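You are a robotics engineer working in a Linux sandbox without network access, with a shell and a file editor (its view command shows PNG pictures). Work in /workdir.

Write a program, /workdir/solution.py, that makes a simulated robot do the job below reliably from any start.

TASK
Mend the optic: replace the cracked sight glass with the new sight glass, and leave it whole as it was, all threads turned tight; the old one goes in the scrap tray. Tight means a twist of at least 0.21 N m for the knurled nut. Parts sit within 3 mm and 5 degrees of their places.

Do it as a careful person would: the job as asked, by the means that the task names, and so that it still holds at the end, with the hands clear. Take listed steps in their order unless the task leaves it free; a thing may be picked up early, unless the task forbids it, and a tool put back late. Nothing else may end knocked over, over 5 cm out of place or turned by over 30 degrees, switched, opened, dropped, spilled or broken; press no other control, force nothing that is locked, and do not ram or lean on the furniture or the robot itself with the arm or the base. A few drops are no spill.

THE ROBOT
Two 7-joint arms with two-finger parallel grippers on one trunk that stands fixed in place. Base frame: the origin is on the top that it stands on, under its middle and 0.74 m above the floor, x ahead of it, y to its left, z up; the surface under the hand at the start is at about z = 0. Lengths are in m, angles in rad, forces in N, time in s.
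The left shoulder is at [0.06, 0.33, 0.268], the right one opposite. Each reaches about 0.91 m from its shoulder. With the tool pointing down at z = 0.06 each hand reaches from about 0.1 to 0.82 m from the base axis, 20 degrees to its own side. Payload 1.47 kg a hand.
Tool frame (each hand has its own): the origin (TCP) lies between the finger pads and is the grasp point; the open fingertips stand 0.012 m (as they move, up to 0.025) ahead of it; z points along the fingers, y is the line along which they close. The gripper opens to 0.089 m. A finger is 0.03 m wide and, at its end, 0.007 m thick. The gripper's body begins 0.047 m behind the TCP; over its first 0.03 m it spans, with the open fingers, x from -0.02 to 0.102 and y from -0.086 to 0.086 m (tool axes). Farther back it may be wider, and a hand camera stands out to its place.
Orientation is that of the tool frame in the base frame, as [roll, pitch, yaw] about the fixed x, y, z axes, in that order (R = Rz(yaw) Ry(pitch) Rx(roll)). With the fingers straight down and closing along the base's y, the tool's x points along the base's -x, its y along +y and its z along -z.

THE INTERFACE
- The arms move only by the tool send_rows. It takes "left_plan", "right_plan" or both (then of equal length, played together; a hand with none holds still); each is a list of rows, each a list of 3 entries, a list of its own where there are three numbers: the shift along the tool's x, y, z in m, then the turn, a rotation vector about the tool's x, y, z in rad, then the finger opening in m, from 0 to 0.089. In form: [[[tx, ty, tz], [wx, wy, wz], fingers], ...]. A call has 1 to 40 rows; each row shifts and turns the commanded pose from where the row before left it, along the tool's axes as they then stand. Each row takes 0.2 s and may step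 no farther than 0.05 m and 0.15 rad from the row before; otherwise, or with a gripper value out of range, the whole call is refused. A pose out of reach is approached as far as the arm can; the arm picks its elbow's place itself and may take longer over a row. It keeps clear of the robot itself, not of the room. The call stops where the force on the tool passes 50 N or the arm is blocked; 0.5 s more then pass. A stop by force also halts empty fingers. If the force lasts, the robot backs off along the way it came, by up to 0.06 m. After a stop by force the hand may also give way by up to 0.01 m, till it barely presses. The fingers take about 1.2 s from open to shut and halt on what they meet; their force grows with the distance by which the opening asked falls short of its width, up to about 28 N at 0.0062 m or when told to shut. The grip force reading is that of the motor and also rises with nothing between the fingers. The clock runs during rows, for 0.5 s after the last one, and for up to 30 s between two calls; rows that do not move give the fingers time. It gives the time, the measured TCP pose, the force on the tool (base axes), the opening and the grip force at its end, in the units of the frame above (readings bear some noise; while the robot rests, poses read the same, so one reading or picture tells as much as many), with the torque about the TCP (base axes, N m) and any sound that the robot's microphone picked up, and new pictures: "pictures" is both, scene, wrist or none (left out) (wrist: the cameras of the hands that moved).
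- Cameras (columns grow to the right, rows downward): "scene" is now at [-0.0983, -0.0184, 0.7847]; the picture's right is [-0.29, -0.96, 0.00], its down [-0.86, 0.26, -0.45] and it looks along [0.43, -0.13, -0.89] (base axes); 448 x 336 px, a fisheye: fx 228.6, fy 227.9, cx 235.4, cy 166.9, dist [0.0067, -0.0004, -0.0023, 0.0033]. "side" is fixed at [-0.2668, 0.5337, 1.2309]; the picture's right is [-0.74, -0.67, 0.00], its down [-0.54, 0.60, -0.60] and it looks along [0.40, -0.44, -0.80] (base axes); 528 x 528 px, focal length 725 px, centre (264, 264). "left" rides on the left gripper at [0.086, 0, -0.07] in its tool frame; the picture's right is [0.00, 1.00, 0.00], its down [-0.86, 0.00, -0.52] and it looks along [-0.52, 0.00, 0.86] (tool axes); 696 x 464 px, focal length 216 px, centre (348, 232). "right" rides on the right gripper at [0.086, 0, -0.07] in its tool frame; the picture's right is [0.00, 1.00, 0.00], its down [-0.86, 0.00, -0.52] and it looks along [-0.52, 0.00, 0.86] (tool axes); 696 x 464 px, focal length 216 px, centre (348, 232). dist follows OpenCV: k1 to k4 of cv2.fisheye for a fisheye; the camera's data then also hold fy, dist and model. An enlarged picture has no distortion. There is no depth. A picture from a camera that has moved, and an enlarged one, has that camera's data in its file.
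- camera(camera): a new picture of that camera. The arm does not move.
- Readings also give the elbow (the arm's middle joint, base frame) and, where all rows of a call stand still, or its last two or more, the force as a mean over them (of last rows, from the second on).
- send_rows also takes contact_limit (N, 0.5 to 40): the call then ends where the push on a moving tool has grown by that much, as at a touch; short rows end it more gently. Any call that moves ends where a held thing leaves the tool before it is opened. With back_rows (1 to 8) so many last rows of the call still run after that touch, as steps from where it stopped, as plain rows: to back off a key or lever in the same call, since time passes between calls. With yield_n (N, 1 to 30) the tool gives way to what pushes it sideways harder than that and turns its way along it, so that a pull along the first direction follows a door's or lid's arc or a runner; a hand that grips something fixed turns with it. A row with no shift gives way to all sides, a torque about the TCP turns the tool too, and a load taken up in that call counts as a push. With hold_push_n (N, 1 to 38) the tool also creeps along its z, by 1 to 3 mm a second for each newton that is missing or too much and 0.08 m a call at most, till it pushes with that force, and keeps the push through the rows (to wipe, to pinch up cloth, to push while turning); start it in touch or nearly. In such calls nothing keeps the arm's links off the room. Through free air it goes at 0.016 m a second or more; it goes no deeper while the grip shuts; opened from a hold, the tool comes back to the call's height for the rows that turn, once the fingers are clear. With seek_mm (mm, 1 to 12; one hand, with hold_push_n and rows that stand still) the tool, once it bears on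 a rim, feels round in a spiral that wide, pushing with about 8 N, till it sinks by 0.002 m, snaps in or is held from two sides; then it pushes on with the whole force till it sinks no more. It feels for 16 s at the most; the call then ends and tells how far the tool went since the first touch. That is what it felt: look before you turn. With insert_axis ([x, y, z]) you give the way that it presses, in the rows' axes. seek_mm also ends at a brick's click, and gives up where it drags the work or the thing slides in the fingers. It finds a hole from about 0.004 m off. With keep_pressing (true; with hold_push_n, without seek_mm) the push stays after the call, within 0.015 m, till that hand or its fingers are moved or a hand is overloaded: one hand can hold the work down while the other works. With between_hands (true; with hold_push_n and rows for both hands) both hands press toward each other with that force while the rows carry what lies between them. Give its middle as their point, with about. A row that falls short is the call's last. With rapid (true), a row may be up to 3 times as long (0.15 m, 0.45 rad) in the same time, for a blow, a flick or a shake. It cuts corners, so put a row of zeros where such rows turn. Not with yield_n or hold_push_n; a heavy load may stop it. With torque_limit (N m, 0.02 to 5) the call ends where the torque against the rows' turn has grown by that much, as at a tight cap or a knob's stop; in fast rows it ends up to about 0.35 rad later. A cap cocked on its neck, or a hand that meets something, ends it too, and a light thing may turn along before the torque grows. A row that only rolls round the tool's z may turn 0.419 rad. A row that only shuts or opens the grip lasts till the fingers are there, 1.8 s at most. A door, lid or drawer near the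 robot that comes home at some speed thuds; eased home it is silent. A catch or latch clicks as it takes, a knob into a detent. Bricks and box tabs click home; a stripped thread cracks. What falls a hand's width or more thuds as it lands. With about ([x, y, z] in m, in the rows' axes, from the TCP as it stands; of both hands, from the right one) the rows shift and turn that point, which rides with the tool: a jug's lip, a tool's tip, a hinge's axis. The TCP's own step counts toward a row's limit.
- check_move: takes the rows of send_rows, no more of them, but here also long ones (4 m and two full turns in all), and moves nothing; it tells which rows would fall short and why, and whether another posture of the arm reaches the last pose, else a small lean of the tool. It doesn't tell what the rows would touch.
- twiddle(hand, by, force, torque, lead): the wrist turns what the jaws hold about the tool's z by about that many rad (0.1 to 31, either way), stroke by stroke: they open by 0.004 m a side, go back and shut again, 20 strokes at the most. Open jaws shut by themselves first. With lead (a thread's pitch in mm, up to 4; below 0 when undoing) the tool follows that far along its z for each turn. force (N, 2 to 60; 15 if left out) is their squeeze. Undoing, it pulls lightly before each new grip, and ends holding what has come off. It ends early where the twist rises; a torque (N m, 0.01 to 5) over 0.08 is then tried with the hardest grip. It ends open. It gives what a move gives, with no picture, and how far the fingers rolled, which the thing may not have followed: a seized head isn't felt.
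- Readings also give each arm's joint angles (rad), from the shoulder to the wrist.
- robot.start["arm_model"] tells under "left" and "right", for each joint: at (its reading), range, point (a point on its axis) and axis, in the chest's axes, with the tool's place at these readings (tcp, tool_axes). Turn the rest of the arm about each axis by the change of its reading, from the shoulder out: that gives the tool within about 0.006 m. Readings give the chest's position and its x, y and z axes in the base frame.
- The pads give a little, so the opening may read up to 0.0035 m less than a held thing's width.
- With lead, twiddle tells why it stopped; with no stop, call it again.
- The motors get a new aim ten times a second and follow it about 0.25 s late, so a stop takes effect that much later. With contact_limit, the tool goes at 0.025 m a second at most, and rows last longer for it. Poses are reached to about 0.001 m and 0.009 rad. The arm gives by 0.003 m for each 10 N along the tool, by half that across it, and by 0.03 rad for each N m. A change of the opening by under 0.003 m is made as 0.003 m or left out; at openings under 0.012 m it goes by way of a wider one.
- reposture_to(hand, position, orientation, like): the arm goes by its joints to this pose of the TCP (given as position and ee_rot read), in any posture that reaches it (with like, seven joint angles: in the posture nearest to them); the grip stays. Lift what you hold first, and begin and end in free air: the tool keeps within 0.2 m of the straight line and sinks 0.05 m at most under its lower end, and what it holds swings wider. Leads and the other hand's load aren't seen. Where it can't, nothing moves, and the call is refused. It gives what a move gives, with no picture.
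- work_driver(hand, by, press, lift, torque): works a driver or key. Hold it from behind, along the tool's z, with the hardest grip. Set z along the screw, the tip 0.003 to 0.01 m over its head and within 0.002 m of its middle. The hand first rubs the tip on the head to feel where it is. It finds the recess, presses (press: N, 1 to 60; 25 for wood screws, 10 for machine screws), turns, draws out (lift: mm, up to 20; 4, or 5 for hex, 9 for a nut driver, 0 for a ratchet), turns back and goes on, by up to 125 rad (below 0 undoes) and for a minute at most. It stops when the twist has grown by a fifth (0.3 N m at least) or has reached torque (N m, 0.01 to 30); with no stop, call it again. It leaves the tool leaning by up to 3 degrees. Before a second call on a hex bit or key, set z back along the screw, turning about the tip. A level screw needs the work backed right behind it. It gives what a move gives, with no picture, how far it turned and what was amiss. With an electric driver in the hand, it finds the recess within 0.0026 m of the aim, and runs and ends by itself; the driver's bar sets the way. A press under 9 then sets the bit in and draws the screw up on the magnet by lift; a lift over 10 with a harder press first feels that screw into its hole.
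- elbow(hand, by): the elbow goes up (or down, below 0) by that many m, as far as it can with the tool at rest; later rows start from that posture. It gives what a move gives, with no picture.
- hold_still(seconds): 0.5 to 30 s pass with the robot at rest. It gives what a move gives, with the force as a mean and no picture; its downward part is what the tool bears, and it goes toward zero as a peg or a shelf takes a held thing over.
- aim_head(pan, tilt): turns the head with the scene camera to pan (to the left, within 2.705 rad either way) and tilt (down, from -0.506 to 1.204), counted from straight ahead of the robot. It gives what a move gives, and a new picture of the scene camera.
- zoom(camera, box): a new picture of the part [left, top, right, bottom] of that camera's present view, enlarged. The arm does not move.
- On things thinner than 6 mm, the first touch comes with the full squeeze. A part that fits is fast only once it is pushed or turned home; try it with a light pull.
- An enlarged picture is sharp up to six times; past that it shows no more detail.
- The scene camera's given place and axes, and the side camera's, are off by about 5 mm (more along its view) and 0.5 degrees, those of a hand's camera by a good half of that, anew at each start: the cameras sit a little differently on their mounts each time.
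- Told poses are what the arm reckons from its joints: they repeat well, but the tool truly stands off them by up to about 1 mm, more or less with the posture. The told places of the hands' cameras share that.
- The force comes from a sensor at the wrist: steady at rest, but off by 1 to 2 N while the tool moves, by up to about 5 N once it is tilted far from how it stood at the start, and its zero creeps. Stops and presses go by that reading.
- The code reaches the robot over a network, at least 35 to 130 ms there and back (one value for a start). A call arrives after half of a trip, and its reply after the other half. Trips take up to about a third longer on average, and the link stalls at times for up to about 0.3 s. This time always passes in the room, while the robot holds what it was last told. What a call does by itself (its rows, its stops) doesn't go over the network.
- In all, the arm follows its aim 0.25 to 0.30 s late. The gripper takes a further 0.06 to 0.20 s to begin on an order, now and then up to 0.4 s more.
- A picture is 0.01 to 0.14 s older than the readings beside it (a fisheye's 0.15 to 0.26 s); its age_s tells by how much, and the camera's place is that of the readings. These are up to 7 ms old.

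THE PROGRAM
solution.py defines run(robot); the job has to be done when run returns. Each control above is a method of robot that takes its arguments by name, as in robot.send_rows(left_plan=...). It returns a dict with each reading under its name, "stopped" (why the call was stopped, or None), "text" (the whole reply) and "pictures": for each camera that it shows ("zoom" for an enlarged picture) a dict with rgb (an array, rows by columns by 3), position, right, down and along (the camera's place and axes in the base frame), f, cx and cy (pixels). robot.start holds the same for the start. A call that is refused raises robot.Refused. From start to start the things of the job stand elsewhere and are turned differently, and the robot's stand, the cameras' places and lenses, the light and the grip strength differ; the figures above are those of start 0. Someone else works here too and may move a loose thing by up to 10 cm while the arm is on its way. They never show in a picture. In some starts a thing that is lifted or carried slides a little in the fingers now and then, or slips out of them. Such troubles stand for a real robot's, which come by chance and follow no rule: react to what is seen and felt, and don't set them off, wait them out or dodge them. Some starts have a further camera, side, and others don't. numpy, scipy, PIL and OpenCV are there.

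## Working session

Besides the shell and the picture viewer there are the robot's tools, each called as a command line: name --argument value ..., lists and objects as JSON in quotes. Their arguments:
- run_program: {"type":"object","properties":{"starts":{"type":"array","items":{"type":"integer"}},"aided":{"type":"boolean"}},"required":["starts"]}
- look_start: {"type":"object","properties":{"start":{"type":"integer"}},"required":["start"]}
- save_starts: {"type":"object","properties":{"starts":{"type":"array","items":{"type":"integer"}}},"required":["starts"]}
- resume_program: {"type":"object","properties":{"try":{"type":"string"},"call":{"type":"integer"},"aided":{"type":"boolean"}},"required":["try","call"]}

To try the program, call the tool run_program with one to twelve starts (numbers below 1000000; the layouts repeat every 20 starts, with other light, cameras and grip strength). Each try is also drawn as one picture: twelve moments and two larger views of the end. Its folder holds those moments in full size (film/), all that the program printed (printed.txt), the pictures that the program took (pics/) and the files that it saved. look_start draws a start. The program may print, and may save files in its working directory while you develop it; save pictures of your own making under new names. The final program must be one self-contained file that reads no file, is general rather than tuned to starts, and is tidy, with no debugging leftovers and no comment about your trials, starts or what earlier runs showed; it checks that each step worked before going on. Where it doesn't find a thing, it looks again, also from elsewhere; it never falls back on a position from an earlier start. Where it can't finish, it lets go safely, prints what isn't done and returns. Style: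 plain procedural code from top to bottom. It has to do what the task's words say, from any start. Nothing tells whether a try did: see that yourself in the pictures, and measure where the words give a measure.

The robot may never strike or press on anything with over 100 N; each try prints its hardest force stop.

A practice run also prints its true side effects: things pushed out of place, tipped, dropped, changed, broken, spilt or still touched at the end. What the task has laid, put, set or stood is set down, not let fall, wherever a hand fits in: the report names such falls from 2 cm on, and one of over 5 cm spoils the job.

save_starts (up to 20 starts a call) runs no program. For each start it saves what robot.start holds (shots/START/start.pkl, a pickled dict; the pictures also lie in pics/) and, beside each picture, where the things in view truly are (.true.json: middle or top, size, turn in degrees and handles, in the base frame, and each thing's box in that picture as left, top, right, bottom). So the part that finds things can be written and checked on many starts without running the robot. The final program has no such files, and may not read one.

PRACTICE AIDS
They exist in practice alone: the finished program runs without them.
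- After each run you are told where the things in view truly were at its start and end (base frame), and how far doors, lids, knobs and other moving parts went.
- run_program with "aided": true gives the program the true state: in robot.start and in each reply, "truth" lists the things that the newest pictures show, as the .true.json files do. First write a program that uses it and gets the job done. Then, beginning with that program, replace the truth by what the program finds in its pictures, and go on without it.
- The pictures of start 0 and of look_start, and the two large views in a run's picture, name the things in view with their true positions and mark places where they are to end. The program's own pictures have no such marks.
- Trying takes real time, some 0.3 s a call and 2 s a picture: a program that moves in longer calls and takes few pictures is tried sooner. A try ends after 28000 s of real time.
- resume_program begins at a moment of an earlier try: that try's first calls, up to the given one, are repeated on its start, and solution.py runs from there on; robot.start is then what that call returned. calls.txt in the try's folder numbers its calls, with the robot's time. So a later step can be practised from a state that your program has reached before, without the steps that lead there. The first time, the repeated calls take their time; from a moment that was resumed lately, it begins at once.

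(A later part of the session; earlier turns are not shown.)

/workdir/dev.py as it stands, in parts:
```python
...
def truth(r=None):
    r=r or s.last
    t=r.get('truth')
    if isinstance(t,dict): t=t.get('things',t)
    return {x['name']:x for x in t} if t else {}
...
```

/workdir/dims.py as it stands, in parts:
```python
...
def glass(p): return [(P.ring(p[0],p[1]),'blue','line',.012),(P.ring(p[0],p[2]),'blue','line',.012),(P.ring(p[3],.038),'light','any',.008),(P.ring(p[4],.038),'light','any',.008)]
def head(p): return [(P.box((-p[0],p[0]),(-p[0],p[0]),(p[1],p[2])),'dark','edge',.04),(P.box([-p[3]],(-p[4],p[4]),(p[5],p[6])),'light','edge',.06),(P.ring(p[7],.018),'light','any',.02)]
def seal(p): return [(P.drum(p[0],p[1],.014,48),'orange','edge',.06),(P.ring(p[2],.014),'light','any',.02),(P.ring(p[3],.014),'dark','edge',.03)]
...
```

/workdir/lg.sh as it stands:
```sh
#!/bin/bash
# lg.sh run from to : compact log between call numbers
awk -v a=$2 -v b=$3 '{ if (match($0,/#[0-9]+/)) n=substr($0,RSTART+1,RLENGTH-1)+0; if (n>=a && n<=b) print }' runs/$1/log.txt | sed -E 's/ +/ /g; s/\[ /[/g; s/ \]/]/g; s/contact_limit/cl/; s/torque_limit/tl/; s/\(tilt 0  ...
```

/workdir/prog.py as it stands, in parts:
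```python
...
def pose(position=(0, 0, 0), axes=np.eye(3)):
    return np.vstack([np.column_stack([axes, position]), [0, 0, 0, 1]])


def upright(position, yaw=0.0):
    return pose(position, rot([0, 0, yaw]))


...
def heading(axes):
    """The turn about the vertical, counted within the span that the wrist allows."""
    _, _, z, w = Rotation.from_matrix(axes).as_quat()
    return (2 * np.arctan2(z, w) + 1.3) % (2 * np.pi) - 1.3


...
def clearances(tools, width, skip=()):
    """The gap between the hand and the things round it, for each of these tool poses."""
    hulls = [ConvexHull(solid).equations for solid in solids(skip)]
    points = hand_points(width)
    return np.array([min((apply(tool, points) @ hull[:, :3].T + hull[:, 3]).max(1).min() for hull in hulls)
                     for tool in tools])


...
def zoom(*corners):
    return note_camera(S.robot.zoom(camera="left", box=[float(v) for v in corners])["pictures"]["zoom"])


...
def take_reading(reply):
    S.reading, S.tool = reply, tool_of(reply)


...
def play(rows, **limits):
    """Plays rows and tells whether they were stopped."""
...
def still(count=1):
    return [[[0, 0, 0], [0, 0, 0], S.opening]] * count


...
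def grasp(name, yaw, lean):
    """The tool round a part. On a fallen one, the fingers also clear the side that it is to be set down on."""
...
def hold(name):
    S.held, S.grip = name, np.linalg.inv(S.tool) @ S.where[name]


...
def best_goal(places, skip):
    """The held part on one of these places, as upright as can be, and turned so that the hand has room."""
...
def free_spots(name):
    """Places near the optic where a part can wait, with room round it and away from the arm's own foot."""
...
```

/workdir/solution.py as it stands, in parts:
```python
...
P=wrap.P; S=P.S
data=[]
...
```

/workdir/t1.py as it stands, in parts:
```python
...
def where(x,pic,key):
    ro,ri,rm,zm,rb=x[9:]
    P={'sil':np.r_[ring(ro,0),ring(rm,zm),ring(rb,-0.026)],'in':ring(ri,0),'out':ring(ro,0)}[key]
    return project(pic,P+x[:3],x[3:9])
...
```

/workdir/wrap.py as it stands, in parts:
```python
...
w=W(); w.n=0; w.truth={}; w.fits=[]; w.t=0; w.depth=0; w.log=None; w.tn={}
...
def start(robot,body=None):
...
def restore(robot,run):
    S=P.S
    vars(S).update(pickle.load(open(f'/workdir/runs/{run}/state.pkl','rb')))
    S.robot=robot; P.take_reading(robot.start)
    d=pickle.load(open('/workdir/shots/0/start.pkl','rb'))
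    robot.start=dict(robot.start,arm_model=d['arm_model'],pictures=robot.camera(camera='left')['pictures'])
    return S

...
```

View /workdir/v/a.png

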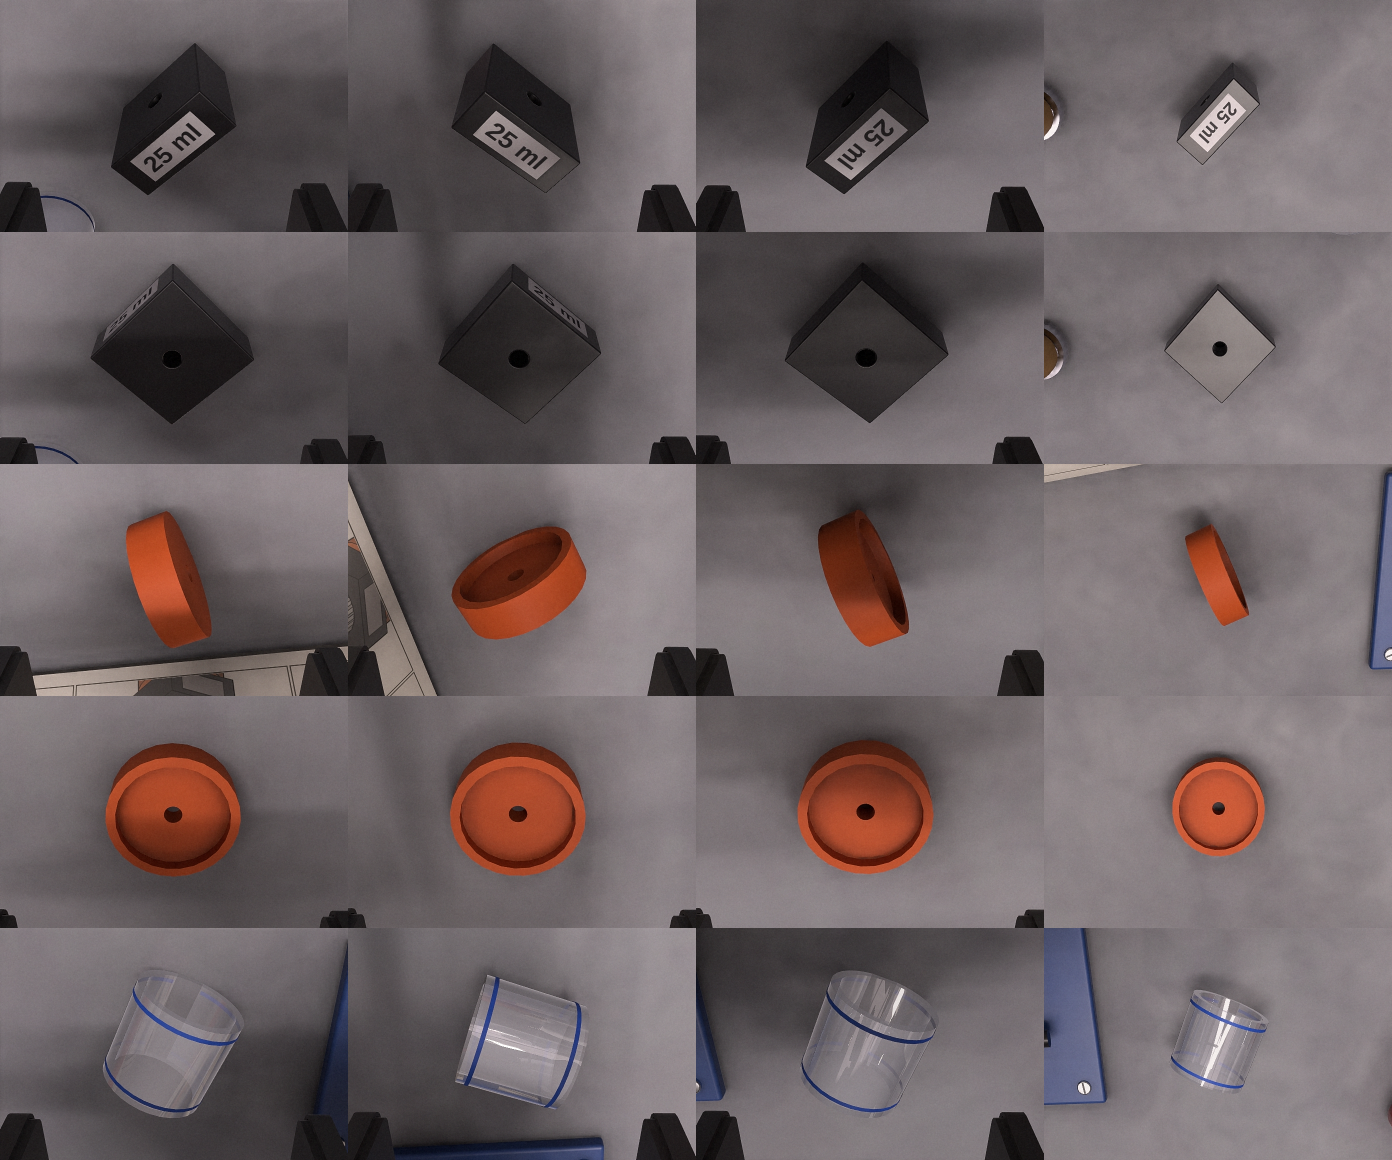

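```bash
cd /workdir && grep -E "check:" runs/023_start80/log.txt | sed -E 's/#[0-9]+ //; s/[0-9]+(\.[0-9]+)?/N/g' | sort | uniq -c | sort -rn | head -8 | cut -c1-220; ./lg.sh 023_start80 8 22 170; ./lg.sh 023_start80 90 122 170 | grep -v check | head -50
```

```text
     63   check: left hand would fall short: row N, N (row N: joint N, N at its end (N is at the shoulder); short by N m and N rad; another posture of the arm reaches th
     42   check: left hand would fall short: row N, N (row N: joint N at its end (N is at the shoulder); short by N m and N rad; another posture of the arm reaches the l
     15   check: left hand would fall short: row N, N (row N: joint N, N at its end (N is at the shoulder); short by N m and N rad; another posture of the arm reaches the
     14   check: left hand would fall short: row N, N (row N: the arm is stretched; short by N m and N rad; another posture of the arm reaches the last pose)
      9   check: left hand would fall short: row N, N (row N: joint N, N, N at its end (N is at the shoulder); short by N m and N rad; another posture of the arm reaches 
      9   check: left hand would fall short: row N, N (row N: joint N, N, N at its end (N is at the shoulder); short by N m and N rad; another posture of the arm reaches
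      4   check: left hand would fall short: row N, N, N (row N: joint N, N at its end (N is at the shoulder); short by N m and N rad; another posture of the arm reaches 
      3   check: left hand would fall short: row N, N (row N: the arm would meet the other arm; short by N m and N rad; another posture of the arm reaches the last pose)
 #8 t=326 send2 p=[343.5 -59.8 29.9] yaw=0.01 lean=[30. -0.1] F=[0.6, -0.4, 0.2] Tz=0.04 w=60.8 e=-29 
> close_on head
 #9 t=328 send1 p=[343.3 -59.8 30.1] yaw=0.00 lean=[30. -0.2] F=[0.5, -0.5, 0.4] Tz=0.03 w=41.9 g=27.8 e=-29 
> lift_off
 #10 t=329 send4 {'cl': 15} p=[343.6 -59.2 45.4] yaw=0.01 lean=[30. -0.1] F=[0.7, -0.5, -0.5] Tz=0.04 w=41.9 g=28.0 e=-26 
> put_aside
>> free_spots head
>> best_goal 
>>> best_of 0.062 
!!! MISHAP in best_of the hand has no room there
>> best_goal 
>>> best_of 0.062 
 = best_of at=[165. -45.1 27.4] yaw=225.0 lean=[35.1 35.1]
 = best_goal at=[173.6 -36.3 21.] yaw=44.9 lean=[40.7 40.3]
>> set_down 
 #14 t=331 send3 p=[343.2 -60. 97.1] yaw=0.00 lean=[30. -0.2] F=[0.7, -0.5, -0.6] Tz=0.03 w=41.9 g=27.6 e=-16 
 #15 t=339 send35 p=[164.5 -45. 98.6] yaw=3.92 lean=[34.9 35.3] F=[1.5, -0.8, -0.5] Tz=0.21 w=41.9 g=28.2 e=-96 
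 #16 t=340 elbo0 p=[164.5 -45. 98.5] yaw=3.92 lean=[34.9 35.4] F=[1.6, -0.8, -0.5] Tz=0.21 w=41.9 g=27.7 e=-96 ['left hand out of reach, approached as far as the arm can:
 #17 t=341 send2 p=[165.6 -45.5 67.4] yaw=3.93 lean=[35.2 35.] F=[1.4, -0.9, -0.6] Tz=0.2 w=41.9 g=28.4 e=-102 
 #18 t=342 elbo0 p=[165.5 -45.6 67.5] yaw=3.93 lean=[35.2 35.] F=[1.2, -0.9, -0.7] Tz=0.2 w=41.9 g=27.8 e=-102 ['left hand out of reach, approached as far as the arm can:
 #19 t=343 send2 p=[164.6 -45. 62.4] yaw=3.93 lean=[35.2 35.2] F=[1.4, -0.8, -0.4] Tz=0.21 w=41.9 g=27.9 e=-103 
 #20 t=346 send8 {'cl': 4} p=[164.7 -45.3 31.9] yaw=3.93 lean=[35.2 35.2] F=[1.5, -0.9, -0.5] Tz=0.22 w=41.9 g=27.6 e=-109 
 #21 t=347 send7 {'cl': 3} p=[164.7 -45.1 28.3] yaw=3.92 lean=[35.2 35.3] F=[1.3, -0.8, 0.6] Tz=0.22 w=41.9 g=27.6 e=-109 STOP stopped in row 5 (left hand): the force on 
>>> let_go
 #22 t=348 send1 p=[164.7 -45.1 28.3] yaw=3.92 lean=[35.2 35.3] F=[1.5, -1.1, -0.2] Tz=0.24 w=62.1 e=-109 
 #90 t=456 send23 p=[311.1 241.5 67.2] yaw=1.96 lean=[19. -46.] F=[0.8, -0.1, -0.1] Tz=-0.09 w=48.0 g=10.2 e=239 
 #91 t=457 elbo0 p=[311.3 241.9 67.1] yaw=1.95 lean=[19. -45.9] F=[0.8, -0.3, 0.0] Tz=-0.08 w=48.0 g=10.0 e=205 ['left hand out of reach, approached as far as the arm can
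 #92 t=458 send2 p=[309.7 241.2 68.3] yaw=1.97 lean=[19.1 -45.8] F=[0.7, -0.1, 0.1] Tz=-0.07 w=48.0 g=10.3 e=207 
 #93 t=459 elbo0 p=[310.2 241.1 67.8] yaw=1.97 lean=[19.1 -45.8] F=[0.7, -0.3, -0.1] Tz=-0.08 w=48.0 g=9.9 e=207 ['left hand out of reach, approached as far as the arm ca
 #94 t=460 send2 p=[311.1 241.6 63.] yaw=1.96 lean=[18.9 -46.] F=[0.9, -0.2, 0.0] Tz=-0.08 w=48.0 g=9.9 e=215 
 #95 t=463 send8 {'cl': 4} p=[311.6 241.7 32.4] yaw=1.96 lean=[19. -46.] F=[0.7, 0.0, 0.1] Tz=-0.08 w=48.0 g=10.3 e=252 
 #96 t=465 send7 {'cl': 3} p=[311.4 241.3 28.8] yaw=1.96 lean=[19. -46.] F=[0.9, 0.0, 0.8] Tz=-0.07 w=48.0 g=10.3 e=255 STOP stopped in row 5 (left hand): the force on th
>>> let_go
 #97 t=466 send1 p=[311.3 241.2 28.8] yaw=1.96 lean=[19. -46.] F=[0.8, -0.1, 0.3] Tz=-0.09 w=68.5 e=255 
 TRUTH moved top seal [0.32, 0.219, 0.025] -> [0.326, 0.221, 0.024] yaw 22.0 22.0 tilt 90
 #98 t=467 send3 p=[311. 241.6 79.2] yaw=1.96 lean=[19. -46.] F=[0.8, -0.2, -0.1] Tz=-0.08 w=68.5 e=214 
recentre seal [0.326, 0.221, 0.024] 90 22.0
 #100 t=468 send2 p=[311.4 242.1 99.7] yaw=1.96 lean=[19. -46.] F=[0.8, -0.2, -0.1] Tz=-0.08 w=68.5 e=190 
 #101 t=470 elbo0 p=[311.4 242.1 99.6] yaw=1.96 lean=[19. -46.] F=[0.8, -0.1, 0.1] Tz=-0.09 w=68.5 e=180 ['left hand out of reach, approached as far as the arm can: row 1
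 #102 t=475 send23 p=[326.5 220.9 99.9] yaw=-0.00 F=[0.7, -0.3, 0.0] Tz=0.0 w=68.5 e=-142 
 #103 t=477 elbo0 p=[326. 220.7 99.8] yaw=-0.00 F=[0.7, -0.2, -0.1] Tz=0.0 w=68.5 e=-62 ['left hand out of reach, approached as far as the arm can: row 1']
 #105 t=480 send12 p=[326.3 220.1 100.3] yaw=1.50 F=[0.8, -0.3, -0.1] Tz=0.0 w=68.5 e=-146 
 #106 t=481 elbo0 p=[326.1 220.4 100.] yaw=1.50 F=[0.6, -0.3, -0.1] Tz=0.0 w=68.5 e=-69 ['left hand out of reach, approached as far as the arm can: row 1']
 #108 t=485 send13 p=[326. 221. 100.5] yaw=3.11 F=[0.8, -0.2, 0.1] Tz=0.0 w=68.5 e=-165 
 #109 t=486 elbo0 p=[325.8 220.6 100.2] yaw=3.10 F=[0.6, -0.4, 0.0] Tz=0.0 w=68.5 e=-89 ['left hand out of reach, approached as far as the arm can: row 1']
 #110 t=487 send2 p=[326. 220.7 100.1] yaw=3.09 F=[0.6, -0.2, -0.2] Tz=0.0 w=68.5 e=-89 
 #111 t=488 elbo0 p=[325.8 220.6 100.1] yaw=3.09 F=[0.7, -0.3, -0.1] Tz=0.0 w=68.5 e=-74 ['left hand out of reach, approached as far as the arm can: row 1']
 #113 t=491 send7 p=[325.4 221.4 299.6] yaw=3.09 F=[0.7, -0.4, -0.1] Tz=0.01 w=68.5 e=-154 
 #114 t=492 elbo0 p=[325.5 221.4 300.4] yaw=3.09 F=[0.6, -0.3, -0.2] Tz=0.0 w=68.5 e=-105 ['left hand out of reach, approached as far as the arm can: row 1']
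 #115 t=493 send2 p=[326.1 220.9 299.6] yaw=3.10 F=[0.7, -0.4, 0.0] Tz=0.0 w=68.5 e=-111 
 #116 t=494 elbo0 p=[326. 220.7 299.6] yaw=3.10 F=[0.5, -0.4, 0.0] Tz=0.0 w=68.5 e=-94 ['left hand out of reach, approached as far as the arm can: row 1']
 #117 t=495 send2 p=[326. 220.7 299.6] yaw=3.10 F=[0.6, -0.4, 0.0] Tz=0.0 w=68.5 e=-94 
 #118 t=496 elbo0 p=[326. 220.7 299.6] yaw=3.10 F=[0.5, -0.4, 0.0] Tz=0.0 w=68.5 e=-94 ['left hand out of reach, approached as far as the arm can: row 1']
> reach_for seal
 #120 t=497 send1 p=[326. 220.7 299.6] yaw=3.10 F=[0.5, -0.4, -0.2] Tz=0.0 w=68.5 e=-94 
>> best_grasp seal
>>> best_of 0.069 
 = best_of at=[326.5 219.8 28.8] yaw=112.2 lean=[6.4 -15.7]
 = best_grasp at=[326.5 219.8 28.8] yaw=112.2 lean=[6.4 -15.7]
 #122 t=498 elbo0 p=[326. 220.7 299.6] yaw=3.10 F=[0.5, -0.5, 0.0] Tz=0.0 w=68.5 e=-94 ['left hand out of reach, approached as far as the arm can: row 1']
```

```bash
cd /workdir && python3 - <<'E'
import pickle,numpy as np,prog as P
np.set_printoptions(precision=3,suppress=True,linewidth=200)
S=P.S; vars(S).update(pickle.load(open('runs/021_start80/state.pkl','rb')))
for n,p in(('nut',(.18,.07)),('head',(.35,-.06)),('seal',(.32,.22)),('new glass',(.255,-.089))): S.where[n]=P.upright([*p,0])
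P.reachable=lambda t:True
n='head'; S.where[n]=S.where[n]@P.pose([0,0,.018],P.rot([np.pi,0,0]))
S.tool=P.grasp(n,0,-0.55); P.hold(n)
g=P.free_spots(n); sp=next(g); print(sp,next(g),next(g))
def bo(tools,w,skip):
    print(P.clearances(tools,w,skip)); 
    for k in S.where: 
        if k!=n: print(k,P.clearances(tools,w,[x for x in S.where if x!=k]))
    return tools[0]
P.best_of=bo; P.best_goal([sp],[])
E
```

```text
[ 0.35 -0.06  0.  ] [ 0.18 -0.03  0.  ] [ 0.34 -0.12  0.  ]
[ 0.002 -0.011 -0.025 -0.059 -0.062 -0.033 -0.021 -0.02  -0.021 -0.012 -0.01  -0.01  -0.011 -0.007]
robot [0.244 0.267 0.284 0.289 0.275 0.251 0.199 0.152 0.1   0.062 0.05  0.062 0.058 0.081]
leaflet [ 0.002 -0.011 -0.025 -0.059 -0.062 -0.033 -0.002  0.017  0.037  0.044  0.05   0.048  0.043  0.038]
tray [ 0.024  0.052  0.072  0.093  0.108  0.115  0.102  0.089  0.063  0.042  0.019  0.005 -0.004 -0.005]
optic [ 0.033  0.024  0.022  0.01  -0.004 -0.018 -0.021 -0.02  -0.021 -0.003  0.005  0.016  0.033  0.047]
nut [0.185 0.185 0.171 0.16  0.138 0.114 0.089 0.05  0.024 0.028 0.069 0.099 0.122 0.147]
seal [0.228 0.211 0.187 0.166 0.134 0.079 0.059 0.063 0.101 0.149 0.176 0.199 0.216 0.232]
old glass [0.07  0.09  0.115 0.131 0.145 0.154 0.147 0.132 0.119 0.091 0.072 0.039 0.015 0.011]
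new glass [ 0.039  0.055  0.065  0.069  0.061  0.046  0.035  0.014 -0.009 -0.012 -0.01  -0.01  -0.011 -0.007]
```

```bash
cd /workdir
for s in 69 71 80 81 82 83 84 85 91; do echo "== $s"; awk '/tighten_nut/{f=1} f&&/send1 /{match($0,/Tz=[-0-9.]+/); printf "%s ", substr($0,RSTART+3,RLENGTH-3)} /tighten_nut/{printf "| "} /UNDO TEST/{f=0}' runs/021_start$s/log.txt; echo; grep "^UNDO \[" runs/021_start$s/log.txt; done
```

```text
== 69
| 0.11 0.08 -0.03 -0.09 0.07 0.19 0.17 0.17 0.26 0.23 0.17 0.34 0.39 0.0 
UNDO [0.27, 0.27, 0.25, 0.2, 0.2, 0.18, 0.19, 0.15, 0.13, 0.06]
== 71
| 0.07 0.07 0.08 0.0 0.0 -0.05 0.05 0.04 0.11 0.17 0.19 0.2 0.2 0.17 0.29 0.35 -0.01 
UNDO [0.23, 0.27, 0.19, 0.11, 0.22, 0.11, 0.14, 0.16, 0.14, 0.16]
== 80
| 0.13 0.13 0.13 0.18 0.2 0.23 0.24 0.22 0.26 0.27 0.35 0.41 0.0 
UNDO [0.29, 0.28, 0.29, 0.13, 0.23, 0.19, 0.16, 0.17, 0.12, 0.09]
== 81
| 0.09 0.09 0.09 0.12 0.12 0.16 0.16 0.2 0.17 0.27 0.17 0.29 0.31 0.28 0.26 0.21 0.2 0.16 0.12 0.07 0.16 0.21 0.01 0.0 -0.03 | 0.32 0.36 0.0 
UNDO [0.3, 0.25, 0.25, 0.19, 0.16, 0.17, 0.12, 0.12, 0.12, 0.02]
== 82
| 0.09 0.11 0.12 0.15 0.1 0.17 0.14 0.22 0.25 0.27 0.26 0.3 0.26 0.22 0.0 -0.01 0.03 | 0.33 0.43 -0.01 
UNDO [0.27, 0.37, 0.17, 0.21, 0.33, 0.17, 0.1, 0.09, 0.23, 0.21]
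== 83
| 0.13 0.12 0.13 0.15 0.18 0.16 0.24 0.26 0.26 0.29 0.34 0.36 0.0 
UNDO [0.32, 0.24, 0.25, 0.26, 0.21, 0.21, 0.17, 0.13, 0.14, 0.13]
== 84
| 0.1 0.1 0.11 0.11 0.08 0.14 0.19 0.2 0.17 0.13 0.08 0.1 0.23 0.29 0.32 0.31 0.39 0.01 
UNDO [0.2, -0.01, 0.16, -0.05, 0.12, 0.08, 0.07, 0.11, -0.05, 0.09]
== 85
| 0.0 -0.02 0.02 0.11 0.11 0.07 0.0 0.0 0.1 0.23 0.24 0.32 0.36 0.01 
UNDO [0.27, 0.2, 0.17, 0.1, 0.04, 0.12, 0.11, 0.11, 0.11, 0.09]
== 91
| -0.03 0.09 0.09 0.01 0.08 0.16 0.14 0.1 0.19 0.22 0.25 0.3 0.32 -0.03 
UNDO [0.19, 0.27, 0.2, 0.22, 0.21, 0.17, 0.18, 0.1, 0.19, 0.09]
```

```bash
cd /workdir && cat > solution.py <<'E'
import sys; sys.path.insert(0,'/workdir')
import wrap, numpy as np, pickle
P=wrap.P; S=P.S
def T(): return S.reading['left_ft_torque'][2]
def step(a):
    P.play([[[0,0,0],[0,0,a],S.opening]]); o=[T()]
    P.play(P.still(3)); o.append(T())
    P.take_reading(S.robot.hold_still(seconds=1)); o.append(T())
    P.play(P.still(1)); o.append(T())
    print(f"{P.heading(S.tool[:3,:3]@P.FLIP):.3f}",o)
def body(robot):
    wrap.restore(robot,'021_start84'); S.opening=0.018
    print(T())
    for i in range(14): step(-0.02)
    print('tighten')
    for i in range(18): step(0.035)
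def run(robot): wrap.start(robot,body)
E
```

```text
(no output)
```

resume_program --try "021_start84" --call 49 --aided true

```text
start 84: the program ran to its end; ended at 210 s after 129 calls; force stops 0; side effects: optic nut is still touched; picture: runs/024_start84/film.png
truly, at the start (base frame, m): new sight glass middle [0.215, 0.197, 0.019], turned 83.0 degrees; top seal middle [0.305, 0.22, 0.116], turned -90.0 degrees; optic head middle [0.305, 0.22, 0.132], turned -90.0 degrees; knurled nut middle [0.305, 0.22, 0.16], turned -90.0 degrees; cork middle [0.305, 0.22, 0.168], turned -90.0 degrees; cracked sight glass middle [0.305, 0.22, 0.095], turned -90.0 degrees; optic scrap top [0.229, -0.071, 0.004], turned -39.0 degrees; leaflet middle [0.583, 0.087, 0.133], turned -85.0 degrees; scrap tray middle [0.229, -0.071, 0.015], turned -39.0 degrees
truly, at the end (base frame, m): new sight glass middle [0.215, 0.197, 0.019], turned 83.0 degrees; top seal middle [0.305, 0.22, 0.116], turned -90.0 degrees; optic head middle [0.305, 0.22, 0.132], turned -90.0 degrees; knurled nut middle [0.305, 0.22, 0.16], turned -90.0 degrees; cork middle [0.305, 0.22, 0.168], turned -90.0 degrees; cracked sight glass middle [0.305, 0.22, 0.095], turned -90.0 degrees; optic scrap top [0.229, -0.071, 0.004], turned -39.0 degrees; leaflet middle [0.583, 0.087, 0.133], turned -85.0 degrees; scrap tray middle [0.229, -0.071, 0.015], turned -39.0 degrees
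0.01
-0.304 [-0.12, -0.08, -0.07, -0.06]
-0.290 [-0.19, -0.16, -0.12, -0.11]
-0.269 [-0.25, -0.21, -0.2, -0.21]
-0.252 [-0.33, -0.3, -0.31, -0.27]
-0.231 [-0.34, -0.29, -0.26, -0.21]
-0.210 [-0.35, -0.28, -0.2, -0.19]
-0.191 [-0.36, -0.31, -0.31, -0.28]
-0.173 [-0.35, -0.31, -0.3, -0.24]
-0.152 [-0.35, -0.29, -0.26, -0.24]
-0.133 [-0.35, -0.3, -0.26, -0.24]
-0.114 [-0.34, -0.3, -0.28, -0.27]
-0.088 [-0.37, -0.29, -0.24, -0.22]
-0.066 [-0.34, -0.23, -0.19, -0.19]
-0.046 [-0.32, -0.27, -0.19, -0.19]
tighten
-0.074 [0.17, 0.12, 0.1, 0.1]
-0.103 [0.28, 0.24, 0.23, 0.22]
-0.144 [0.3, 0.23, 0.2, 0.16]
-0.175 [0.33, 0.28, 0.22, 0.2]
-0.213 [0.35, 0.25, 0.24, 0.22]
-0.247 [0.37, 0.29, 0.29, 0.26]
-0.281 [0.37, 0.31, 0.24, 0.23]
-0.313 [0.37, 0.34, 0.32, 0.29]
-0.348 [0.47, 0.43, 0.41, 0.39]
-0.383 [0.38, 0.37, 0.32, 0.32]
-0.418 [0.37, 0.33, 0.31, 0.3]
-0.456 [0.33, 0.33, 0.27, 0.25]
-0.493 [0.3, 0.29, 0.22, 0.22]
-0.529 [0.27, 0.24, 0.19, 0.17]
-0.564 [0.22, 0.24, 0.19, 0.13]
-0.596 [0.21, 0.15, 0.12, 0.12]
-0.632 [0.16, 0.16, 0.13, 0.11]
-0.669 [0.15, 0.11, 0.09, 0.09]
calls 129 t 209.6
```

```bash
cd /workdir && cat > solution.py <<'E'
import sys; sys.path.insert(0,'/workdir')
import wrap, numpy as np, pickle
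P=wrap.P; S=P.S
def T(): return S.reading['left_ft_torque'][2]
def ny():
    S.robot.zoom(camera='left',box=[250,200,450,333]); return wrap.w.truth['knurled nut']['yaw']
def step(a,n=1):
    P.play([[[0,0,0],[0,0,a/n],S.opening]]*n)
    return f"{np.degrees(P.heading(S.tool[:3,:3]@P.FLIP)):.0f}/{ny():.0f}:{T()}({S.reading['left_gripper_width']*1000:.1f})"
def body(robot):
    wrap.restore(robot,'021_start84'); S.opening=0.018
    print('undo',*[step(-0.05) for i in range(20)])
    print('tighten',*[step(0.05) for i in range(26)])
def run(robot): wrap.start(robot,body)
E
```

```text
(no output)
```

resume_program --try "021_start84" --call 49 --aided true

```text
start 84: the program ran to its end; ended at 109 s after 93 calls; force stops 0; side effects: optic nut is still touched; picture: runs/025_start84/film.png
truly, at the start (base frame, m): new sight glass middle [0.215, 0.197, 0.019], turned 83.0 degrees; top seal middle [0.305, 0.22, 0.116], turned -90.0 degrees; optic head middle [0.305, 0.22, 0.132], turned -90.0 degrees; knurled nut middle [0.305, 0.22, 0.16], turned -90.0 degrees; cork middle [0.305, 0.22, 0.168], turned -90.0 degrees; cracked sight glass middle [0.305, 0.22, 0.095], turned -90.0 degrees; optic scrap top [0.229, -0.071, 0.004], turned -39.0 degrees; leaflet middle [0.583, 0.087, 0.133], turned -85.0 degrees; scrap tray middle [0.229, -0.071, 0.015], turned -39.0 degrees
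truly, at the end (base frame, m): new sight glass middle [0.215, 0.197, 0.019], turned 83.0 degrees; top seal middle [0.305, 0.22, 0.116], turned -90.0 degrees; optic head middle [0.305, 0.22, 0.132], turned -90.0 degrees; knurled nut middle [0.305, 0.22, 0.16], turned -90.0 degrees; cork middle [0.305, 0.22, 0.168], turned -90.0 degrees; cracked sight glass middle [0.305, 0.22, 0.095], turned -90.0 degrees; optic scrap top [0.229, -0.071, 0.004], turned -39.0 degrees; leaflet middle [0.583, 0.087, 0.133], turned -85.0 degrees; scrap tray middle [0.229, -0.071, 0.015], turned -39.0 degrees
undo -16/-90:-0.22(29.3) -13/-90:-0.35(29.3) -11/-87:-0.35(29.3) -8/-85:-0.36(29.3) -5/-82:-0.32(29.3) -2/-79:-0.27(29.3) 1/-76:-0.24(29.3) 4/-73:-0.21(29.3) 7/-70:-0.19(29.3) 10/-67:-0.13(29.3) 13/-64:-0.1(29.3) 16/-61:-0.06(29.3) 19/-58:-0.06(29.3) 22/-55:-0.04(29.3) 24/-53:-0.03(29.3) 27/-50:-0.03(29.3) 30/-47:-0.04(29.3) 33/-44:-0.02(29.3) 36/-41:-0.04(29.3) 38/-38:-0.03(29.3)
tighten 36/-41:0.01(29.3) 33/-44:0.02(29.3) 30/-46:0.02(29.3) 27/-49:0.02(29.3) 25/-52:0.03(29.3) 22/-55:0.05(29.3) 19/-58:0.04(29.3) 16/-61:0.05(29.3) 13/-64:0.08(29.3) 10/-66:0.11(29.3) 7/-69:0.14(29.3) 5/-72:0.18(29.3) 2/-74:0.21(29.3) -1/-76:0.27(28.9) -4/-79:0.27(28.9) -7/-81:0.3(28.9) -9/-83:0.33(29.3) -12/-86:0.36(29.3) -15/-88:0.35(29.3) -18/-90:0.42(29.3) -21/-90:0.4(29.6) -24/-90:0.36(29.6) -26/-90:0.3(30.0) -30/-90:0.27(30.0) -33/-90:0.23(30.0) -35/-90:0.19(29.6)
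calls 93 t 109.2
```

```bash
cd /workdir && n=$(grep -A1 "tighten_nut" runs/021_start84/log.txt | grep -o '#[0-9]*' | head -1 | tr -d '#'); ./lg.sh 021_start84 $((n-4)) 492 150 | grep -E "^ #" | cut -d' ' -f2,4- | cut -c1-125
```

```text
#451 send2 p=[305.5 218.6 168.5] yaw=2.90 F=[-0.2, 0.7, 0.9] Tz=0.01 w=42.4 e=-86 
#452 send1 p=[306.1 219.6 168.4] yaw=2.90 F=[1.3, 3.7, 1.0] Tz=0.02 w=30.0 g=28.2 e=-86 
#453 send15 {'tl': 0.1} p=[305.6 219.4 168.2] yaw=1.35 F=[1.0, 1.0, 1.2] Tz=-0.06 w=30.0 g=28.3 e=-21 STOP stopped in row 9 (
#454 send1 p=[305.6 219.4 168.1] yaw=1.32 F=[-1.5, 0.7, 1.6] Tz=0.1 w=30.0 g=27.7 e=-20 
#455 send1 p=[305.6 219.4 168.1] yaw=1.29 F=[1.4, 0.1, 0.8] Tz=0.1 w=30.0 g=28.3 e=-17 
#456 send1 p=[305.6 219.4 168.1] yaw=1.25 F=[-1.1, 0.5, 1.5] Tz=0.11 w=30.0 g=28.3 e=-16 
#457 send1 p=[305.2 219.5 168.2] yaw=1.21 F=[1.6, 0.1, 0.9] Tz=0.11 w=30.0 g=27.5 e=-15 
#458 send1 p=[305.2 219.5 168.2] yaw=1.18 F=[-2.0, 1.8, 2.2] Tz=0.08 w=30.0 g=27.9 e=-13 
#459 send1 p=[305.2 219.5 168.1] yaw=1.15 F=[1.3, -0.4, 0.9] Tz=0.14 w=30.0 g=28.3 e=-12 
#460 send1 p=[305.2 219.5 168.1] yaw=1.12 F=[0.6, 0.1, 0.9] Tz=0.19 w=30.0 g=28.1 e=-11 
#461 send1 p=[305.3 219.6 168.1] yaw=1.08 F=[-0.5, 1.0, 1.1] Tz=0.2 w=30.0 g=27.7 e=-9 
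#462 send1 p=[305.2 219.6 168.1] yaw=1.04 F=[-0.3, 0.9, 0.6] Tz=0.17 w=29.6 g=27.4 e=-7 
#463 send1 p=[305.2 219.6 168.1] yaw=1.01 F=[-0.1, 0.8, 0.9] Tz=0.13 w=29.6 g=27.8 e=-6 
#464 send1 p=[305.3 219.7 168.1] yaw=0.97 F=[0.0, 0.7, 1.0] Tz=0.08 w=29.6 g=27.6 e=-4 
#465 send1 p=[305.3 219.8 168.1] yaw=0.93 F=[-0.3, 1.1, 1.0] Tz=0.1 w=29.3 g=27.8 e=-3 
#466 send1 p=[305.3 219.8 168.1] yaw=0.90 F=[0.0, 0.7, 0.8] Tz=0.23 w=29.3 g=27.6 e=-2 
#467 send1 p=[305.4 219.9 168.1] yaw=0.87 F=[0.0, 0.9, 0.9] Tz=0.29 w=28.9 g=27.6 e=0 
#468 send1 p=[305.4 220. 168.1] yaw=0.84 F=[0.2, 0.6, 0.8] Tz=0.32 w=28.9 g=27.2 e=2 
#469 send1 p=[305.3 219.8 168.1] yaw=0.80 F=[-0.3, 0.2, 0.8] Tz=0.31 w=29.3 g=28.7 e=3 
#470 send1 p=[305.4 219.9 168.1] yaw=0.77 F=[0.0, 0.7, 0.6] Tz=0.39 w=29.3 g=28.0 e=5 
#471 send1 p=[305.3 219.9 168.] yaw=0.76 F=[-0.1, 0.7, 0.6] Tz=0.01 w=50.4 e=5 
#473 send3 p=[305.4 220.1 212.] yaw=0.76 F=[0.1, 0.6, 1.0] Tz=0.01 w=50.4 e=6 
#474 send5 p=[304.6 219.8 331.9] yaw=0.76 F=[-0.2, 0.4, 0.6] Tz=0.01 w=50.4 e=4 
#475 send5 p=[305.2 219.9 220.3] yaw=0.30 F=[-0.5, 0.6, 1.0] Tz=0.01 w=50.4 e=29 
#477 send3 p=[305.1 219.6 168.5] yaw=0.30 F=[-0.2, 0.5, 1.1] Tz=0.0 w=50.4 e=27 
#479 send2 p=[305.1 219.6 168.6] yaw=0.30 F=[-0.1, 0.5, 1.1] Tz=0.0 w=50.4 e=28 
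#480 send1 p=[305. 219.8 168.6] yaw=0.30 F=[-0.4, 1.5, 1.4] Tz=0.01 w=29.3 g=27.3 e=28 
#481 send1 p=[305.1 219.7 168.6] yaw=0.32 F=[0.9, -1.1, 1.0] Tz=-0.2 w=29.3 g=28.2 e=27 
#482 send1 p=[305.1 219.7 168.5] yaw=0.34 F=[-0.7, 2.2, 2.1] Tz=0.01 w=29.3 g=28.5 e=25 
#483 send1 p=[305.1 219.7 168.5] yaw=0.37 F=[0.7, -1.3, 0.5] Tz=-0.16 w=29.3 g=27.6 e=25 
#484 send1 p=[305.1 219.6 168.5] yaw=0.39 F=[-1.3, 2.2, 2.1] Tz=0.05 w=29.3 g=27.3 e=24 
#485 send1 p=[305.1 219.6 168.5] yaw=0.42 F=[1.8, -0.7, 0.8] Tz=-0.12 w=29.3 g=27.8 e=22 
#486 send1 p=[305.1 219.6 168.5] yaw=0.45 F=[-1.9, 1.5, 2.1] Tz=-0.08 w=29.3 g=27.7 e=21 
#487 send1 p=[305.1 219.6 168.5] yaw=0.47 F=[1.5, 0.1, 0.7] Tz=-0.07 w=29.3 g=28.0 e=20 
#488 send1 p=[305.1 219.6 168.5] yaw=0.50 F=[0.5, -1.3, 0.9] Tz=-0.11 w=29.3 g=27.7 e=19 
#489 send1 p=[305.1 219.5 168.5] yaw=0.52 F=[-1.5, 1.9, 2.4] Tz=0.05 w=29.3 g=28.2 e=18 
#490 send1 p=[305.1 219.5 168.5] yaw=0.55 F=[1.9, -0.9, 0.7] Tz=-0.09 w=29.3 g=28.0 e=17 
#491 send1 p=[305.1 219.5 168.4] yaw=0.55 F=[-0.1, 0.5, 0.9] Tz=0.01 w=60.5 e=17 
#492 send4 p=[304.6 220.7 267.6] yaw=0.55 F=[-0.1, 0.4, 0.6] Tz=0.02 w=60.5 e=17 
```

```bash
cd /workdir && for s in 69 71 80 81 82 83 84 85 91; do echo "== $s: $(grep -E 'fit#.* nut ' runs/021_start$s/log.txt | tail -5 | grep -oE 'yaw -?[0-9.]+' | tr '\n' ' ') | $(awk '/UNDO TEST/{f=1} f&&/send1 /{match($0,/yaw=[-0-9.]+/); printf "%s ", substr($0,RSTART+4,RLENGTH-4)}' runs/021_start$s/log.txt | cut -d' ' -f1,2,11)"; done
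```

```text
== 69: yaw -148.0 yaw 31.0 yaw -161.0 yaw -161.0 yaw -161.0  | 0.30 0.32 0.55
== 71: yaw 104.0 yaw -65.0 yaw 122.0 yaw 122.0 yaw 122.0  | 0.30 0.32 0.54
== 80: yaw 75.0 yaw -119.0 yaw -157.0 yaw -157.0 yaw -157.0  | 0.29 0.31 0.54
== 81: yaw -18.0 yaw 173.0 yaw 170.0 yaw 170.0 yaw 170.0  | 0.30 0.31 0.55
== 82: yaw -17.0 yaw 156.0 yaw 150.0 yaw 150.0 yaw 150.0  | 0.30 0.32 0.55
== 83: yaw 47.0 yaw -118.0 yaw -159.0 yaw -159.0 yaw -159.0  | 0.30 0.31 0.54
== 84: yaw 118.0 yaw -43.0 yaw -150.0 yaw -150.0 yaw -150.0  | 0.30 0.32 0.55
== 85: yaw -85.0 yaw 90.0 yaw -87.0 yaw -87.0 yaw -87.0  | 0.30 0.32 0.54
== 91: yaw 128.0 yaw -40.0 yaw 143.0 yaw 143.0 yaw 143.0  | 0.30 0.31 0.54
```

```bash
cd /workdir && cat > solution.py <<'E'
import sys; sys.path.insert(0,'/workdir')
import wrap, numpy as np, pickle
P=wrap.P; S=P.S
def T(): return S.reading['left_ft_torque'][2]
def ny():
    S.robot.zoom(camera='left',box=[250,200,450,333]); return wrap.w.truth['knurled nut']['yaw']
def step(a,n=1):
    P.play([[[0,0,0],[0,0,a/n],S.opening]]*n)
    return f"{np.degrees(P.heading(S.tool[:3,:3]@P.FLIP)):.0f}/{ny():.0f}:{T()}({S.reading['left_gripper_width']*1000:.1f})"
def body(robot):
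    wrap.restore(robot,'021_start84'); S.opening=0.018
    print('tighten',step(0),*[step(0.035) for i in range(22)])
    print('undo',*[step(-0.05) for i in range(20)])
    print('tighten',*[step(0.05) for i in range(22)])
def run(robot): wrap.start(robot,body)
E
```

```text
(no output)
```

resume_program --try "021_start84" --call 453 --aided true

```text
start 84: the program ran to its end; ended at 647 s after 131 calls; force stops 0; side effects: optic nut is still touched; picture: runs/026_start84/film.png
truly, at the start (base frame, m): new sight glass middle [0.215, 0.197, 0.019], turned 83.0 degrees; top seal middle [0.305, 0.22, 0.116], turned -90.0 degrees; optic head middle [0.305, 0.22, 0.132], turned -90.0 degrees; knurled nut middle [0.305, 0.22, 0.16], turned -90.0 degrees; cork middle [0.305, 0.22, 0.168], turned -90.0 degrees; cracked sight glass middle [0.305, 0.22, 0.095], turned -90.0 degrees; optic scrap top [0.229, -0.071, 0.004], turned -39.0 degrees; leaflet middle [0.583, 0.087, 0.133], turned -85.0 degrees; scrap tray middle [0.229, -0.071, 0.015], turned -39.0 degrees
truly, at the end (base frame, m): new sight glass middle [0.305, 0.22, 0.095], turned 82.0 degrees; top seal middle [0.305, 0.22, 0.116], turned -90.0 degrees; optic head middle [0.305, 0.22, 0.132], turned -91.0 degrees; knurled nut middle [0.305, 0.22, 0.16], turned -154.0 degrees; cork middle [0.305, 0.22, 0.168], turned -154.0 degrees; cracked sight glass middle [0.232, -0.073, 0.023], turned -89.0 degrees; optic scrap top [0.229, -0.071, 0.004], turned -39.0 degrees; leaflet middle [0.583, 0.087, 0.133], turned -85.0 degrees; scrap tray middle [0.229, -0.071, 0.015], turned -39.0 degrees
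tighten 77/-131:0.01(30.0) 75/-133:0.05(30.0) 73/-135:0.1(30.0) 72/-137:0.05(30.0) 70/-139:0.12(30.0) 68/-141:0.1(30.0) 66/-143:0.17(30.0) 64/-144:0.17(30.0) 62/-145:0.24(30.0) 60/-145:0.19(30.0) 58/-145:0.16(29.6) 56/-145:0.14(29.6) 53/-145:0.06(29.3) 52/-145:0.16(29.3) 50/-146:0.27(28.9) 48/-147:0.31(28.9) 46/-148:0.32(29.3) 44/-150:0.39(29.3) 42/-151:0.39(29.3) 40/-153:0.36(29.3) 38/-154:0.45(29.3) 36/-155:0.45(29.3) 34/-155:0.4(29.6)
undo 36/-155:-0.07(29.3) 39/-155:-0.22(29.3) 41/-155:-0.33(29.3) 44/-153:-0.34(29.3) 47/-149:-0.14(29.3) 50/-147:-0.14(29.3) 53/-144:-0.11(29.3) 56/-141:-0.06(29.3) 59/-138:-0.1(29.3) 62/-135:-0.07(29.3) 65/-132:-0.05(29.3) 68/-129:-0.06(29.3) 70/-127:-0.06(29.3) 73/-123:0.0(29.3) 76/-121:-0.04(29.3) 79/-118:-0.04(29.3) 82/-115:-0.04(29.3) 85/-112:0.0(29.3) 88/-109:-0.02(29.3) 90/-106:-0.01(29.3)
tighten 88/-109:-0.01(29.3) 85/-112:0.03(29.3) 82/-114:0.05(29.3) 79/-117:0.06(29.3) 76/-120:0.05(29.3) 73/-123:0.06(29.3) 71/-125:0.07(29.3) 68/-128:0.06(29.3) 65/-131:0.07(29.3) 62/-134:0.09(28.9) 60/-136:0.19(28.9) 56/-139:0.13(28.9) 53/-142:0.04(28.9) 51/-144:0.26(28.9) 48/-147:0.31(28.9) 45/-149:0.35(29.3) 42/-151:0.38(29.3) 40/-153:0.42(29.3) 37/-154:0.38(29.6) 34/-154:0.39(29.6) 31/-154:0.35(30.0) 28/-154:0.28(30.0)
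calls 131 t 646.4
```

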